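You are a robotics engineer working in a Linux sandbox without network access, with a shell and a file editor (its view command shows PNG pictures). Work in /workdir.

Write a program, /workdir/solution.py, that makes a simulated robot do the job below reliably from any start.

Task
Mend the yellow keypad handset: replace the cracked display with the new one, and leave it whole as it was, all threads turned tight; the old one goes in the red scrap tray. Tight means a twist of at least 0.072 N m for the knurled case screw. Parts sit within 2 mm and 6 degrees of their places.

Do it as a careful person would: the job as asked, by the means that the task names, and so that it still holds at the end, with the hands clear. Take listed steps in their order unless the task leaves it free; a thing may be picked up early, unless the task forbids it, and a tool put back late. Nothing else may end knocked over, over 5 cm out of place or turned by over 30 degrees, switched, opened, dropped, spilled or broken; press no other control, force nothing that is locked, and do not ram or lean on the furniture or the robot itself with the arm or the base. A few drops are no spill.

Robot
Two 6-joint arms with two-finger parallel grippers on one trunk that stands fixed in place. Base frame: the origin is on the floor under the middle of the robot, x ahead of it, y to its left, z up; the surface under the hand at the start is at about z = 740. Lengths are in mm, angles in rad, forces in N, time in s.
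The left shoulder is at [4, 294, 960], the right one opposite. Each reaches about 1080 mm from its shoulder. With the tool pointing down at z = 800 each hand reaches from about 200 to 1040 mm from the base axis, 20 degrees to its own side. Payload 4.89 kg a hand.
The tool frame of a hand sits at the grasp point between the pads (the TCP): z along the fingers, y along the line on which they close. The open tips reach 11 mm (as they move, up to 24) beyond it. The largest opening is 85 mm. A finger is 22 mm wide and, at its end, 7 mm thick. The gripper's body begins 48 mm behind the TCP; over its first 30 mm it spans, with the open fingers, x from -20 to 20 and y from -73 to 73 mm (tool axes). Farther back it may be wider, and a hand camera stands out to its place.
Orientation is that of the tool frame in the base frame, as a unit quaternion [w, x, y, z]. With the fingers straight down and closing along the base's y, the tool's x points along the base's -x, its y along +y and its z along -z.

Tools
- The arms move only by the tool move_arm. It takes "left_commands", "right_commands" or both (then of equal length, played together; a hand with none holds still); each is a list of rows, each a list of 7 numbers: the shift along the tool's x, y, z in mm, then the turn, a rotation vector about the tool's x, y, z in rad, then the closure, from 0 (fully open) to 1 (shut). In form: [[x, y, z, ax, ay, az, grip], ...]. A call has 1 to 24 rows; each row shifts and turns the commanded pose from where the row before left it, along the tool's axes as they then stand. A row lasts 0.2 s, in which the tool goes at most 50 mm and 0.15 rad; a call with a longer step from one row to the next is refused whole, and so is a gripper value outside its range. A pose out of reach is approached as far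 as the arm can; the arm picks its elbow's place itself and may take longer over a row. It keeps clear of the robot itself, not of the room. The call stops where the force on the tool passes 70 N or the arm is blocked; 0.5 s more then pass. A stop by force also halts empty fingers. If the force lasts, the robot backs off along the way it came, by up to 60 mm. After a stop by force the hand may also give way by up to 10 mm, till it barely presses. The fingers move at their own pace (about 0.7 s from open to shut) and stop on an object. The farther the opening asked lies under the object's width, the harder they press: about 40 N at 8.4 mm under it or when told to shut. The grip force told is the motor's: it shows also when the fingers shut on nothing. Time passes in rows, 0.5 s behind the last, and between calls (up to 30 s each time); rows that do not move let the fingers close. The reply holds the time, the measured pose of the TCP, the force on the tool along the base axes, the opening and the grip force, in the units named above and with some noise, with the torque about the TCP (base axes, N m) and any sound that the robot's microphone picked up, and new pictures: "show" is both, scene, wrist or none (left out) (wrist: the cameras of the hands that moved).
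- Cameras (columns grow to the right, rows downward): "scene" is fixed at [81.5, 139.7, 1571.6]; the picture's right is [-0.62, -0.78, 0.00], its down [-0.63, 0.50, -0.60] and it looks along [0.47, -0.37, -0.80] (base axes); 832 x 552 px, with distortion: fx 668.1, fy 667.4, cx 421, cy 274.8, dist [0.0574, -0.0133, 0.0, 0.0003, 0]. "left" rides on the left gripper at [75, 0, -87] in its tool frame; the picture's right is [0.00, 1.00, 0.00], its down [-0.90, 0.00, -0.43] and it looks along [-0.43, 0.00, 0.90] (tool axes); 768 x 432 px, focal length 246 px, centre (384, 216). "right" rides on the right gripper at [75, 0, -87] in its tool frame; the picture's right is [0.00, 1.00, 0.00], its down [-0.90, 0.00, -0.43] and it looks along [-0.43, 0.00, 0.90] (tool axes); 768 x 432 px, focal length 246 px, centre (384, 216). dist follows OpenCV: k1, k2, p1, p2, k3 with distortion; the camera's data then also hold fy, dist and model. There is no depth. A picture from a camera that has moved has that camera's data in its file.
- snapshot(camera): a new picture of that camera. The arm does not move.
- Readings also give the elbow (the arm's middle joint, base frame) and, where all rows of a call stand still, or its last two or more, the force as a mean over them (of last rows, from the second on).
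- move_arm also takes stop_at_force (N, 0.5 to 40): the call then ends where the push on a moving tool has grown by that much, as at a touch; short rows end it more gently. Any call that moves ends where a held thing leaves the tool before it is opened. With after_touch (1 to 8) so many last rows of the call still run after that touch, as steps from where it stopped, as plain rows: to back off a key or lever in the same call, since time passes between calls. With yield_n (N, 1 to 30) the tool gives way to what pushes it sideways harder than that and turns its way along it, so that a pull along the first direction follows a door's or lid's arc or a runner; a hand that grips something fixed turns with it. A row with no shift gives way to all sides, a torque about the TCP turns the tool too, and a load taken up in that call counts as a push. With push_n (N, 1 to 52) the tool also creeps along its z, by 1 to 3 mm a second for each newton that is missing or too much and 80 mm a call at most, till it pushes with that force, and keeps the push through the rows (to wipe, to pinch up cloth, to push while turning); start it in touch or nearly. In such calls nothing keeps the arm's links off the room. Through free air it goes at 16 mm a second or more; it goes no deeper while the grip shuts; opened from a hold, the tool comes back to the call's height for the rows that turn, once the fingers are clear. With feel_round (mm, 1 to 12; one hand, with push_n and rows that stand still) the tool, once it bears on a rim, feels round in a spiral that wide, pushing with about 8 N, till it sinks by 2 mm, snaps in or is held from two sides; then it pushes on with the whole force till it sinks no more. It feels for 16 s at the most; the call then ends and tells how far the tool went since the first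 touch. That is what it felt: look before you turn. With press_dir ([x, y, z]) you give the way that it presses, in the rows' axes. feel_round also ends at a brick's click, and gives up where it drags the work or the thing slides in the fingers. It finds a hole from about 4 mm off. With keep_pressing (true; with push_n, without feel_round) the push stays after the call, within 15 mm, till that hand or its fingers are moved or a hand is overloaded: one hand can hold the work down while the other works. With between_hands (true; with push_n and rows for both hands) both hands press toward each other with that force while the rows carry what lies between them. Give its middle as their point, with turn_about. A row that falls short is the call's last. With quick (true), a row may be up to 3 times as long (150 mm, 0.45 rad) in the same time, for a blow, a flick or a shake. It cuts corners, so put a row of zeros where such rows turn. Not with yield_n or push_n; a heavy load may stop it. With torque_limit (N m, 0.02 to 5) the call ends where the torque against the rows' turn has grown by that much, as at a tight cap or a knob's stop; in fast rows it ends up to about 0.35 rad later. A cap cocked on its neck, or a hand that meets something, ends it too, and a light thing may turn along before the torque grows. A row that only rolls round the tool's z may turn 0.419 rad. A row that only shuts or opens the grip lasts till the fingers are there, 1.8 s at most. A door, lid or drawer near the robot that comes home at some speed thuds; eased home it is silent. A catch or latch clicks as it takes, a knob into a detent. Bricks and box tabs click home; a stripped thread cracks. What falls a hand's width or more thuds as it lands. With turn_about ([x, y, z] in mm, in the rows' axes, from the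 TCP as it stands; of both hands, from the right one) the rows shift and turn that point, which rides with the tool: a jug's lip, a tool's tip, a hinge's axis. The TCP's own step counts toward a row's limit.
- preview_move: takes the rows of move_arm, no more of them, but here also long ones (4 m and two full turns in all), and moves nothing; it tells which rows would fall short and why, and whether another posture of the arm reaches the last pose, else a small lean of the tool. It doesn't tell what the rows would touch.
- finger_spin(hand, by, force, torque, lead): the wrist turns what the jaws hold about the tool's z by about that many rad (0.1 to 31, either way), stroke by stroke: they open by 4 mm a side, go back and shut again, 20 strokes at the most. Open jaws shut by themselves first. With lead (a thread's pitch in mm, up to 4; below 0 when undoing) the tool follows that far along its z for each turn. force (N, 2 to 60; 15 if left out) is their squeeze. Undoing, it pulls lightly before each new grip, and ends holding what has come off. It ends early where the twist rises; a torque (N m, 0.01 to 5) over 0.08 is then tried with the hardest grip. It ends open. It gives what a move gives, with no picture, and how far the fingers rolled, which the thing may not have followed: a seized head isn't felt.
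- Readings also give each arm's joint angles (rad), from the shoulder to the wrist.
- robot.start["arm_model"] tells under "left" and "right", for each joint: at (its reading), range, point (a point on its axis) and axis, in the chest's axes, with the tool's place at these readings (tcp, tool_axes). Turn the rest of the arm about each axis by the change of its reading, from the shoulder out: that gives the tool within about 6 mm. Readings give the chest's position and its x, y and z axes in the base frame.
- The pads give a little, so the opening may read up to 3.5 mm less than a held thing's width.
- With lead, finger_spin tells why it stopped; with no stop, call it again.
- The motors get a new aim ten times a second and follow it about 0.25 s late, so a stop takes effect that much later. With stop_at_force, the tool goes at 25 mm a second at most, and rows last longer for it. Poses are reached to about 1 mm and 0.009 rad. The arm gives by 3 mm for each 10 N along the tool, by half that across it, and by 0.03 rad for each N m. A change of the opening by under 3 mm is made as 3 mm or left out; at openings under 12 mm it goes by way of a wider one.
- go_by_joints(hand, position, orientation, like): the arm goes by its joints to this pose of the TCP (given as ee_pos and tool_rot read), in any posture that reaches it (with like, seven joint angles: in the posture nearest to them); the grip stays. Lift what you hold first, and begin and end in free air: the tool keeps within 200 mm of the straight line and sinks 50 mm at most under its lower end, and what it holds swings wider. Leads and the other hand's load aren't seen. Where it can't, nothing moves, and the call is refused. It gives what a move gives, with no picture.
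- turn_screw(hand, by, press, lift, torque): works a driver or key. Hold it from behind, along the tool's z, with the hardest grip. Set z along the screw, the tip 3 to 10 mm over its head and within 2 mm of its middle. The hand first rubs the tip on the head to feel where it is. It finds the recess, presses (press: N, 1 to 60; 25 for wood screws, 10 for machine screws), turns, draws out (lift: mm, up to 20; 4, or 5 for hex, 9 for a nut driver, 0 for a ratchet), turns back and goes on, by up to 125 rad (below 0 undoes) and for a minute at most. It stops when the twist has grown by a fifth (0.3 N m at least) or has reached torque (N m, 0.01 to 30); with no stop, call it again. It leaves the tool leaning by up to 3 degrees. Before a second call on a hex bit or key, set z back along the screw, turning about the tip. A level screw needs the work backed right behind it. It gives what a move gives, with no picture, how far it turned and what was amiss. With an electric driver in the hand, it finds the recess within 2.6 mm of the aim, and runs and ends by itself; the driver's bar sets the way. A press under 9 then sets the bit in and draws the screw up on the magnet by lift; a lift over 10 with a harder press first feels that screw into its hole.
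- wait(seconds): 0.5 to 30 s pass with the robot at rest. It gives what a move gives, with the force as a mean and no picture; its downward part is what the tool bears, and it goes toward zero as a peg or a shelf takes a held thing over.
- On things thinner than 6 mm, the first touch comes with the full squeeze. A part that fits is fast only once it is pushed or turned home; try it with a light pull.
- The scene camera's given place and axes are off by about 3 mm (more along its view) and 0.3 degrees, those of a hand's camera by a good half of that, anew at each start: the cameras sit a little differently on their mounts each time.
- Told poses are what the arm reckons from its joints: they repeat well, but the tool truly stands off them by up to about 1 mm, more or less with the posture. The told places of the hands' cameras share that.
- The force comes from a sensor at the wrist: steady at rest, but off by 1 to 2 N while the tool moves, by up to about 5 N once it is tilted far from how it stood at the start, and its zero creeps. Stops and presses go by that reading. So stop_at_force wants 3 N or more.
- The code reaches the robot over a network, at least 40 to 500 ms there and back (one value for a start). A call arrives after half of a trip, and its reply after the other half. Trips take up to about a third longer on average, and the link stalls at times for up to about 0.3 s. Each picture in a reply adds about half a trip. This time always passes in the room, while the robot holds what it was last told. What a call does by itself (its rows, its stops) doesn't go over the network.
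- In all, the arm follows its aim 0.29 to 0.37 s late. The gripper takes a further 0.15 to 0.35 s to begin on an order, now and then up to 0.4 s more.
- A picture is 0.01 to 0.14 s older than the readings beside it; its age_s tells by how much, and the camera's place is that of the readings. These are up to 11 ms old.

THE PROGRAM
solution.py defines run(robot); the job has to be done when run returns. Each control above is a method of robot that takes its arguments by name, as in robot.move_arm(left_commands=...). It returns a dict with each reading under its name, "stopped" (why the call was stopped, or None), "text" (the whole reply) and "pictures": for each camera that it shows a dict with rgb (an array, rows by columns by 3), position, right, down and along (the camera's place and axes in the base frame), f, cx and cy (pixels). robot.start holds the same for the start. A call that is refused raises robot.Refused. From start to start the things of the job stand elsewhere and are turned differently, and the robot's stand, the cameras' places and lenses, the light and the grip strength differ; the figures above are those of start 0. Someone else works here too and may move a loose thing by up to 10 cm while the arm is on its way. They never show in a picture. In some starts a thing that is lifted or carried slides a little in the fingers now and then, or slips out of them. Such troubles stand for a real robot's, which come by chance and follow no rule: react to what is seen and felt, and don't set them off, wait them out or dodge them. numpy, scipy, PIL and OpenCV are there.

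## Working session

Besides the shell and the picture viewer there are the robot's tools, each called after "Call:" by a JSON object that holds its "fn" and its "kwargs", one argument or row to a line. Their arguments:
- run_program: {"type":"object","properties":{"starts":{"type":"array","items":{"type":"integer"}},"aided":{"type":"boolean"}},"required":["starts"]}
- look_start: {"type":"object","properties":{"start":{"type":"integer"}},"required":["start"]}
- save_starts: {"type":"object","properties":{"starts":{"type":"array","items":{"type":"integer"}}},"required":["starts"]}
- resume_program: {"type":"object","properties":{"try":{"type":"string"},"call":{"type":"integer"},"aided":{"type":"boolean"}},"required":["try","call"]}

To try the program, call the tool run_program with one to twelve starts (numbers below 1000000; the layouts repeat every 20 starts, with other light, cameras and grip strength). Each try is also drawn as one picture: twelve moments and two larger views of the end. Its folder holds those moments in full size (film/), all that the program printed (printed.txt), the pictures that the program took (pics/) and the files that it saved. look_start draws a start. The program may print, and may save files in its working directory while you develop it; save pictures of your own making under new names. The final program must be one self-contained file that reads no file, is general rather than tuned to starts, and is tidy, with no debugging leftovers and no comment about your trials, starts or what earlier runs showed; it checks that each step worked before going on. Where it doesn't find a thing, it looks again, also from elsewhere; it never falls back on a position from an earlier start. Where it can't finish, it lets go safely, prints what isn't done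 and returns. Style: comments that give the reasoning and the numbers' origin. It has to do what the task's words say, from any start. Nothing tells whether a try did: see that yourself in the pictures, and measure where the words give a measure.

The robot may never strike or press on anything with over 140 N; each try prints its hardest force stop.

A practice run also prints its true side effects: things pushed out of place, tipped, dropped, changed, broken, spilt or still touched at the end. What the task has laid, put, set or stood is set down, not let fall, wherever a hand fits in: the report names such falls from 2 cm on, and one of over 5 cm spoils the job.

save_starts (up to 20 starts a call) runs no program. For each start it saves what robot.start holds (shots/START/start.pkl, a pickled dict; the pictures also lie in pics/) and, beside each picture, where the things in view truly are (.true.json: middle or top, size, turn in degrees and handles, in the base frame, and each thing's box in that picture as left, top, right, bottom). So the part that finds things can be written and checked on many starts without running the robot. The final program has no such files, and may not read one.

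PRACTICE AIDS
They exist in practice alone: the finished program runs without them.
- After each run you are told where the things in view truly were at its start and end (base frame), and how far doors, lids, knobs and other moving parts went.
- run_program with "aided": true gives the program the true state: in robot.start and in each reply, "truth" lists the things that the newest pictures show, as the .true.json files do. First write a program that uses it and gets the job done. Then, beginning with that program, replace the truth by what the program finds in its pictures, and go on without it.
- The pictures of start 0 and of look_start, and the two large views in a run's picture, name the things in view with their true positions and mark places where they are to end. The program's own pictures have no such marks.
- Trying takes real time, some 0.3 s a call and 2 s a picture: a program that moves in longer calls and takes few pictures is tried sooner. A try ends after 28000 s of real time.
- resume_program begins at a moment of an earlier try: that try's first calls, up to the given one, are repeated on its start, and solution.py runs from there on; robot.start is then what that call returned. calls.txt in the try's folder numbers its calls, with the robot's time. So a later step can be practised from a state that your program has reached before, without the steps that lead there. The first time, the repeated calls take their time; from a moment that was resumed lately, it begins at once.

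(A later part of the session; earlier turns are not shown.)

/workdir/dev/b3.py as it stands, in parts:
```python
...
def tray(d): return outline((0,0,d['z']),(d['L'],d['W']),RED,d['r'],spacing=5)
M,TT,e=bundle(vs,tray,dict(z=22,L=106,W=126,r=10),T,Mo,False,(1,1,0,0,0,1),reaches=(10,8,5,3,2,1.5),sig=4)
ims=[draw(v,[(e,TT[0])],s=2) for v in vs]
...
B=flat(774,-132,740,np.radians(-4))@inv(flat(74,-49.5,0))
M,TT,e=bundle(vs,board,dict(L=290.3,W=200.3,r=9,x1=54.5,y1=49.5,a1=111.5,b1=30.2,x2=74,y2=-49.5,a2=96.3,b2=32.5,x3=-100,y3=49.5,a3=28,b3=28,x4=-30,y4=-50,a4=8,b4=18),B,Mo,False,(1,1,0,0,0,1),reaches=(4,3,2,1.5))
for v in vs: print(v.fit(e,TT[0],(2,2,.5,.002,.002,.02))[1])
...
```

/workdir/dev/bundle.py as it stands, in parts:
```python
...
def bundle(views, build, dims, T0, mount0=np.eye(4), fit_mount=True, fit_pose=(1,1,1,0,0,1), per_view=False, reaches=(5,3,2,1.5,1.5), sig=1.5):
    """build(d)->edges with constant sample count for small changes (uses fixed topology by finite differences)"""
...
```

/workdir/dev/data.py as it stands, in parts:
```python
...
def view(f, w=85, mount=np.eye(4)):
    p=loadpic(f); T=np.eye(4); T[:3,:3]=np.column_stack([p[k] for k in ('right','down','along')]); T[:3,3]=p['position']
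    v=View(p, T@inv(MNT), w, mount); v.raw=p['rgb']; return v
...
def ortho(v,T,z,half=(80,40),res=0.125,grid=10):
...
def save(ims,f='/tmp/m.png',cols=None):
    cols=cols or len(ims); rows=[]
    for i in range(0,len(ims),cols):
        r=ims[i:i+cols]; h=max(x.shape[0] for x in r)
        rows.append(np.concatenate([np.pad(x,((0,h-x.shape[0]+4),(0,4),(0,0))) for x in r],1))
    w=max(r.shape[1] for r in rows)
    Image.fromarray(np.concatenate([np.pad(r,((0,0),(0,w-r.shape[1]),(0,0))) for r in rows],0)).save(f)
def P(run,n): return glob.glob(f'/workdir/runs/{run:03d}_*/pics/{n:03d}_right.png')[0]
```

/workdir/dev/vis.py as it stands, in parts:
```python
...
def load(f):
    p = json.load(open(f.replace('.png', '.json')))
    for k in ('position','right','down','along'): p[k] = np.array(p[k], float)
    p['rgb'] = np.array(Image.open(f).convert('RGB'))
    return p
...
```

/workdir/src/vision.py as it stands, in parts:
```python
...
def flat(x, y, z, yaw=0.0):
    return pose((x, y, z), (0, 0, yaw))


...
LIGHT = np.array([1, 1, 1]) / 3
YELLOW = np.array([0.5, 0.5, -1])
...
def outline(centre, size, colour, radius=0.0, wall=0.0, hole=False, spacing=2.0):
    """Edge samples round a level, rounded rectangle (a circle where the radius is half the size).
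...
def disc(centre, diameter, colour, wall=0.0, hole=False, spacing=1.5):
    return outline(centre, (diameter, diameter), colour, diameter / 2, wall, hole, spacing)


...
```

View /tmp/m.png

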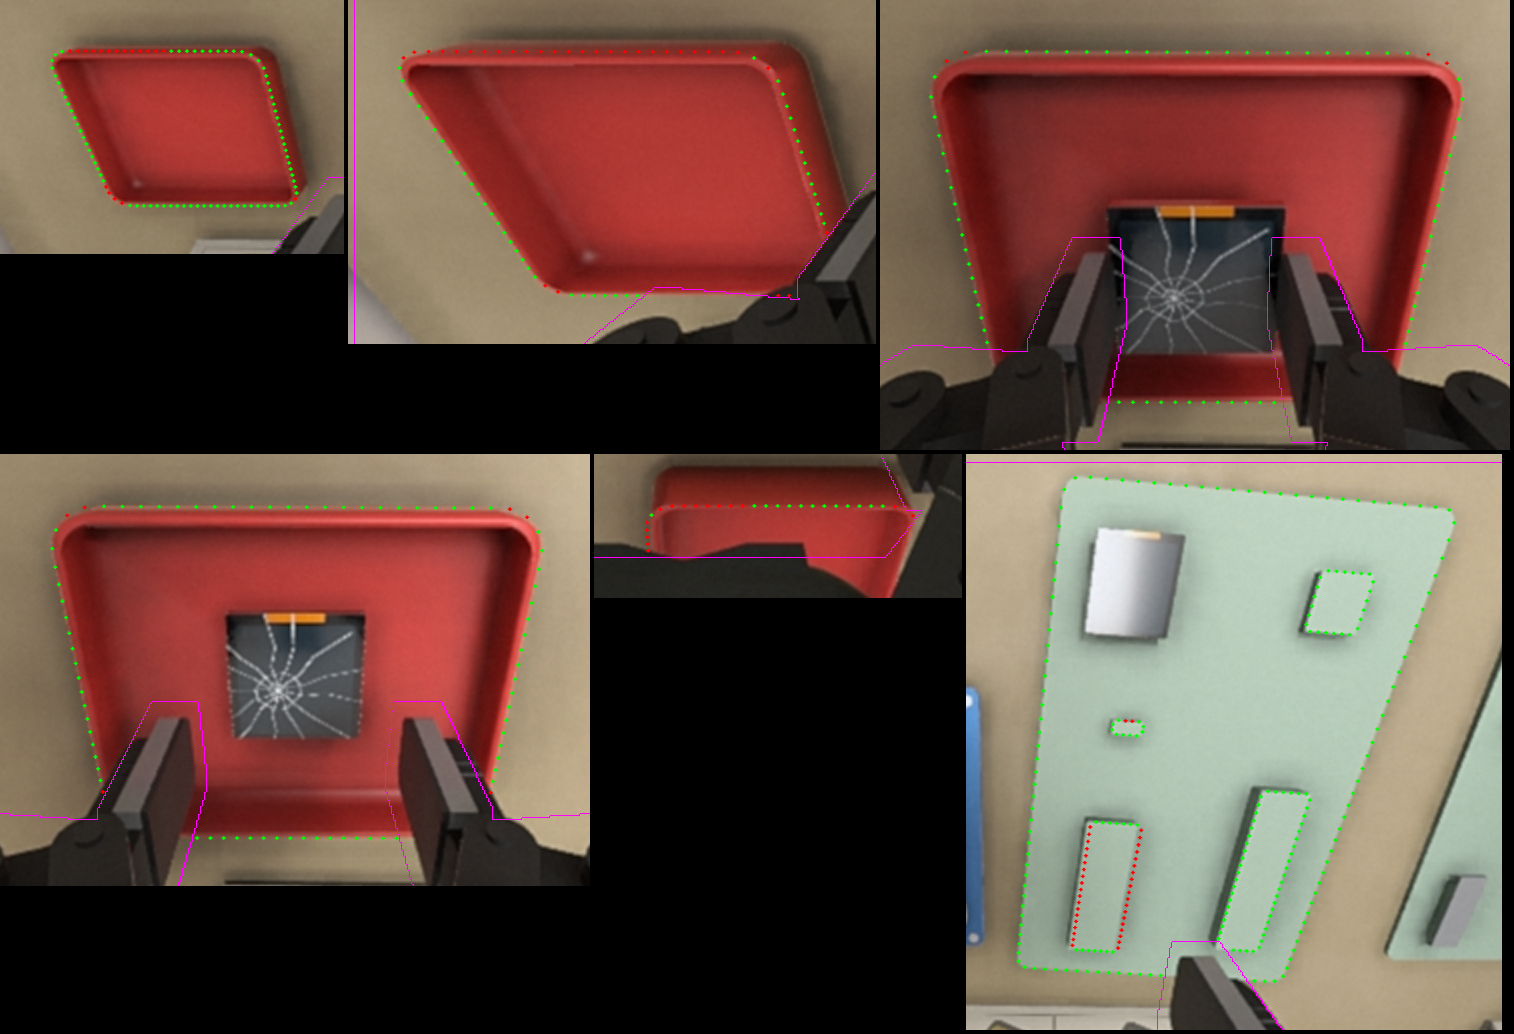

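```bash
cd /workdir/dev; sed -i 's/x2=74,y2=-49.5,a2=96.3,b2=32.5/x2=75,y2=-50,a2=95,b2=26/; s/RED,d\[.r.\],spacing=5)/RED,d["r"],wall=d["w"],spacing=5)/; s/dict(z=22,L=106,W=126,r=10)/dict(z=21,L=110,W=130,r=14,w=17)/; s/x1=54.5,y1=49.5/x1=55,y1=50/' b3.py; python b3.py; for w in 12 15 18; do sed "s/w=17/w=$w/" b3.py | head -8 > b4.py; echo "print([round(v.fit(e,TT[0],(3,3,.5,.002,.002,.02),(6,4,2,1.5))[1],2) for v in vs])" >> b4.py; python b4.py; done
```

```text
med |miss| 0.258 n 306 mount [ 0.898  0.807  0.508  0.001  0.    -0.   ]
  pose [ 774.261 -440.395  740.      -0.      -0.      -0.001]
   {'z': 22.4, 'L': 109.63, 'W': 129.56, 'r': 10.15, 'w': 17.0}
med |miss| 0.192 n 846 mount [ 0.898  0.807  0.508  0.001  0.    -0.   ]
  pose [703.314 -79.967 740.     -0.     -0.     -0.069]
   {'L': 290.09, 'W': 200.02, 'r': 9.0, 'x1': 55.16, 'y1': 50.14, 'a1': 111.69, 'b1': 29.95, 'x2': 74.88, 'y2': -46.96, 'a2': 94.91, 'b2': 27.16, 'x3': -99.9, 'y3': 49.92, 'a3': 27.75, 'b3': 27.94, 'x4': -30.15, 'y4': -49.82, 'a4': 7.9, 'b4': 17.74}
0.9130434782608695
0.7421383647798742
0.6625
0.7647058823529411
0.6506024096385542
0.6766467065868264
0.525974025974026
med |miss| 0.264 n 309 mount [ 0.898  0.807  0.508  0.001  0.    -0.   ]
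  pose [ 773.872 -440.384  740.       0.      -0.      -0.002]
   {'z': 22.56, 'L': 110.12, 'W': 129.29, 'r': 11.21, 'w': 12.0}
[np.float64(0.77), np.float64(0.66), np.float64(0.97), np.float64(0.96), np.float64(0.69)]
med |miss| 0.237 n 305 mount [ 0.898  0.807  0.508  0.001  0.    -0.   ]
  pose [ 774.102 -440.387  740.      -0.      -0.      -0.002]
   {'z': 22.48, 'L': 109.81, 'W': 129.42, 'r': 10.49, 'w': 15.0}
[np.float64(0.76), np.float64(0.7), np.float64(0.97), np.float64(0.97), np.float64(0.45)]
med |miss| 0.255 n 301 mount [ 0.898  0.807  0.508  0.001  0.    -0.   ]
  pose [ 774.41  -440.39   740.      -0.      -0.      -0.001]
   {'z': 22.27, 'L': 109.5, 'W': 129.77, 'r': 9.91, 'w': 18.0}
[np.float64(0.77), np.float64(0.95), np.float64(1.0), np.float64(0.99), np.float64(0.72)]
```

```bash
cd /workdir/dev; cat > b4.py <<'E'
from bundle import *
from models import *
Mo=np.load('mount9.npy')
B=flat(703.32,-79.97,740,-0.069)
ims=[ortho(view(P(9,n),w,Mo),B@flat(75,-48,0),12,half=(60,30),res=0.2) for n,w in ((6,85),(96,70),(90,58),(13,85))]
ims+=[ortho(view(P(9,n),w,Mo),B@flat(-100,-60,0),16,half=(60,30),res=0.2) for n,w in ((129,54),)]
save(ims)
vs=[view(P(9,n),w,Mo) for n,w in ((4,85),(6,85),(96,70),(9,85))]
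def board(d): return outline((d['x2'],d['y2'],12),(d['a2'],d['b2']),LIGHT,spacing=5)
M,TT,e=bundle(vs,board,dict(x2=75,y2=-48,a2=95,b2=30),B,Mo,False,(0,0,0,0,0,0),reaches=(3,2,1.5))
E
python b4.py
```

```text
med |miss| 0.078 n 82 mount [ 0.898  0.807  0.508  0.001  0.    -0.   ]
  pose [703.32  -79.97  740.      0.      0.     -0.069]
   {'x2': 74.8, 'y2': -47.99, 'a2': 94.95, 'b2': 29.85}
```

View /tmp/m.png

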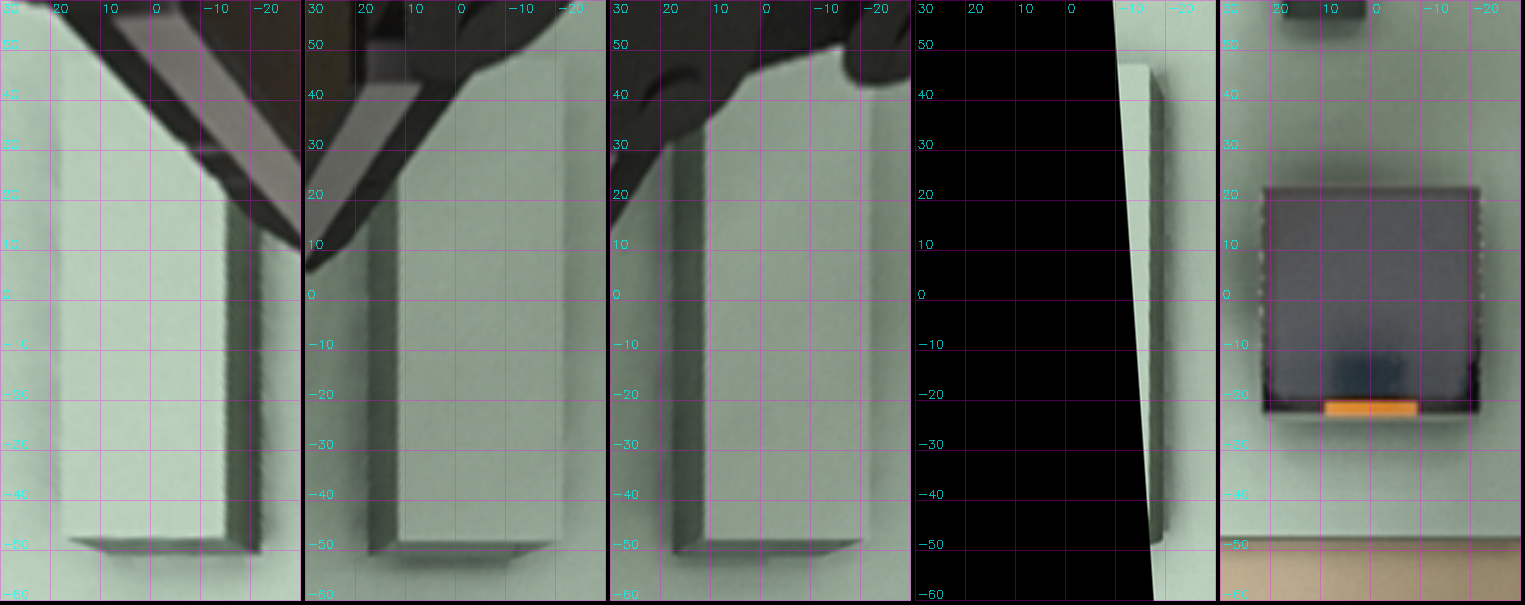

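```bash
cd /workdir/dev; cat > b4.py <<'E'
from bundle import *
from models import *
Mo=np.load('mount9.npy')
B=flat(703.32,-79.97,740,-0.069)
vs=[view(P(9,n),w,Mo) for n,w in ((4,85),(6,85),(96,70),(9,85),(90,58),(13,85),(129,54))]
for k,(x,y,z,a,b) in enumerate([(74,-50,16,94,32),(55,50,19,112,30),(-100,50,12,28,28),(-30,-50,12,8,18)]):
    bundle(vs,lambda d: outline((d['x'],d['y'],d['z']),(d['a'],d['b']),LIGHT,spacing=3),dict(x=x,y=y,z=z,a=a,b=b),B,Mo,False,(0,0,0,0,0,0),reaches=(3,2,1.5))
vs=[view(P(9,n),w,Mo) for n,w in ((4,85),(6,85),(9,85),(13,85))]
bundle(vs,lambda d: np.vstack([outline((0,0,d['z']),(d['a'],d['b']),-YELLOW,d['r'],spacing=3)]+[disc((0,y*d['y'],d['z']),d['D'],LIGHT,hole=True,spacing=1) for y in (-1,1)]),dict(z=12,a=34.2,b=76.1,r=3.5,y=20,D=4.5),flat(634.4,-410.5,740),Mo,False,(1,1,0,0,0,1),reaches=(3,2,1.5))
E
python b4.py | grep "{"
```

```text
   {'x': 72.94, 'y': -50.07, 'z': 16.23, 'a': 94.04, 'b': 31.86}
   {'x': 55.15, 'y': 49.95, 'z': 19.12, 'a': 111.64, 'b': 30.02}
   {'x': -99.89, 'y': 49.98, 'z': 11.91, 'a': 27.75, 'b': 27.94}
   {'x': -30.16, 'y': -49.98, 'z': 12.07, 'a': 7.91, 'b': 17.77}
   {'z': 12.56, 'a': 33.1, 'b': 75.37, 'r': 3.35, 'y': 19.98, 'D': 5.13}
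```

```bash
cd /workdir; python - <<'E'
import pickle,json,glob,numpy as np
for s in range(20):
    d=pickle.load(open(f'shots/{s}/start.pkl','rb'))
    T={}
    for f in glob.glob(f'shots/{s}/**/*.true.json',recursive=True):
        j=json.load(open(f)); j=j if isinstance(j,list) else j.get('things',j)
        for t in j:
            if 'centre' in t: T[t['name']]=t
    g=lambda n:(T[n]['centre'][:2],T[n]['yaw']) if n in T else None
    print(s,d['left_ee_pos'],d['left_tool_rot'],d['right_ee_pos'],d['right_tool_rot'],d['right_width'],g('yellow front cover'),g('spares board'),g('screw block'),g('red scrap tray'))
print(sorted(T))
E
```

```text
0 [558.4, 51.2, 1056.7] [0.0, 0.0, 1.0, 0.0] [392.9, -399.5, 1089.6] [0.0, 0.0, 1.0, 0.0] 85.1 ([535.0, -210.0], -90.0) ([524.0, 3.0], -87.0) ([435.0, -360.0], -90.0) None
1 [559.4, 36.0, 1076.3] [0.0, 0.0, 1.0, 0.0] [489.3, -468.3, 1073.3] [0.0, 0.0, 1.0, 0.0] 85.3 ([735.0, -260.0], -90.0) ([704.0, -79.0], -94.0) ([635.0, -410.0], -90.0) None
2 [560.0, -25.1, 1081.4] [0.0, 0.0, 1.0, 0.0] [464.1, -381.6, 1072.2] [0.0, 0.0, 1.0, 0.0] 85.1 ([685.0, -260.0], -90.0) ([658.0, -59.0], -88.0) ([585.0, -410.0], -90.0) None
3 [560.1, -2.5, 1001.4] [0.0, 0.0, 1.0, 0.0] [382.0, -410.1, 1053.9] [-0.001, 0.0, 1.0, 0.0] 85.2 ([635.0, -210.0], -90.0) ([593.0, -16.0], -80.0) None None
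4 [556.6, 65.5, 1053.3] [0.0, 0.0, 1.0, 0.0] [499.0, -410.2, 1007.9] [0.001, 0.0, 1.0, 0.0] 85.3 ([635.0, -210.0], -90.0) ([603.0, -1.0], -97.0) ([535.0, -360.0], -90.0) ([675.0, -390.0], -90.0)
5 [560.2, -17.7, 1068.3] [0.0, 0.0, 1.0, 0.0] [428.9, -361.6, 1092.3] [0.0, 0.0, 1.0, 0.0] 85.3 ([635.0, -210.0], -90.0) ([584.0, -38.0], -90.0) ([535.0, -360.0], -90.0) None
6 [474.4, 7.6, 1097.6] [0.001, 0.0, 1.0, -0.001] [526.2, -559.8, 996.8] [0.0, 0.001, 1.0, 0.0] 85.0 ([635.0, -310.0], -90.0) None ([535.0, -460.0], -90.0) ([675.0, -490.0], -90.0)
7 [560.1, -19.6, 1014.0] [0.0, 0.0, 1.0, 0.0] [432.6, -444.1, 1005.6] [0.001, 0.001, 1.0, 0.0] 85.2 ([735.0, -260.0], -90.0) ([708.0, -47.0], -85.0) ([635.0, -410.0], -90.0) None
8 [560.3, 6.0, 1014.1] [0.0, 0.0, 1.0, 0.0] [488.4, -396.9, 1013.8] [0.001, 0.0, 1.0, -0.001] 85.0 ([685.0, -210.0], -90.0) ([636.0, 9.0], -90.0) ([585.0, -360.0], -90.0) None
9 [559.5, 34.6, 1037.3] [0.0, 0.0, 1.0, 0.0] [483.4, -410.6, 1026.4] [0.0, 0.0, 1.0, 0.0] 85.3 ([635.0, -210.0], -90.0) ([593.0, -51.0], -94.0) ([535.0, -360.0], -90.0) None
10 [559.6, 30.3, 1078.0] [0.0, 0.0, 1.0, 0.0] [357.3, -432.0, 1087.9] [0.0, 0.001, 1.0, 0.001] 85.1 ([635.0, -260.0], -90.0) ([597.0, -99.0], -87.0) None None
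11 [554.6, 79.1, 1010.0] [0.0, -0.001, 1.0, 0.0] [394.8, -398.4, 1020.4] [0.001, 0.001, 1.0, -0.001] 85.1 ([635.0, -210.0], -90.0) ([593.0, -50.0], -93.0) ([535.0, -360.0], -90.0) None
12 [557.9, 48.5, 1055.4] [-0.001, -0.001, 1.0, 0.0] [391.9, -400.9, 1072.6] [0.0, 0.0, 1.0, 0.0] 85.2 ([535.0, -210.0], -90.0) ([508.0, -35.0], -103.0) ([435.0, -360.0], -90.0) None
13 [560.5, 19.3, 1029.8] [0.0, 0.0, 1.0, 0.0] [432.5, -356.7, 991.9] [0.0, 0.0, 1.0, 0.0] 85.1 ([635.0, -210.0], -90.0) ([587.0, -23.0], -92.0) ([535.0, -360.0], -90.0) None
14 [554.7, 79.4, 1031.6] [0.0, 0.0, 1.0, 0.0] [437.1, -351.6, 1040.7] [0.001, 0.0, 1.0, 0.0] 85.1 ([735.0, -210.0], -90.0) None ([635.0, -360.0], -90.0) None
15 [559.9, 25.6, 1048.6] [0.0, 0.0, 1.0, 0.0] [441.0, -345.7, 1067.6] [0.0, 0.0, 1.0, 0.0] 85.3 ([685.0, -210.0], -90.0) ([658.0, -32.0], -78.0) ([585.0, -360.0], -90.0) None
16 [558.6, -47.9, 1042.3] [0.0, 0.0, 1.0, 0.0] [372.5, -418.7, 995.7] [0.001, -0.001, 1.0, -0.002] 85.2 ([535.0, -210.0], -90.0) ([518.0, -35.0], -82.0) ([435.0, -360.0], -90.0) ([575.0, -390.0], -90.0)
17 [559.8, 39.5, 1081.4] [0.0, 0.002, 1.0, -0.001] [454.4, -405.7, 1033.7] [0.0, 0.001, 1.0, -0.002] 85.1 ([635.0, -210.0], -90.0) ([599.0, -29.0], -78.0) ([535.0, -360.0], -90.0) ([675.0, -390.0], -90.0)
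18 [559.2, 38.9, 1026.3] [0.0, 0.0, 1.0, 0.0] [507.9, -384.8, 1016.3] [0.001, 0.0, 1.0, -0.002] 85.2 ([635.0, -210.0], -90.0) ([614.0, -21.0], -81.0) ([535.0, -360.0], -90.0) ([675.0, -390.0], -90.0)
19 [646.3, 12.2, 1012.2] [0.0, 0.0, 1.0, 0.0] [389.8, -403.4, 1074.9] [0.0, 0.001, 1.0, 0.0] 85.1 ([685.0, -260.0], -90.0) ([653.0, -58.0], -92.0) None None
['cracked display', 'display retainer', 'keypad', 'knurled case screw', 'lens ring', 'module bracket', 'module parts board', 'new display', 'processor shield', 'spares board', 'vibration motor', 'wide camera', 'yellow front cover', 'zoom camera']
```

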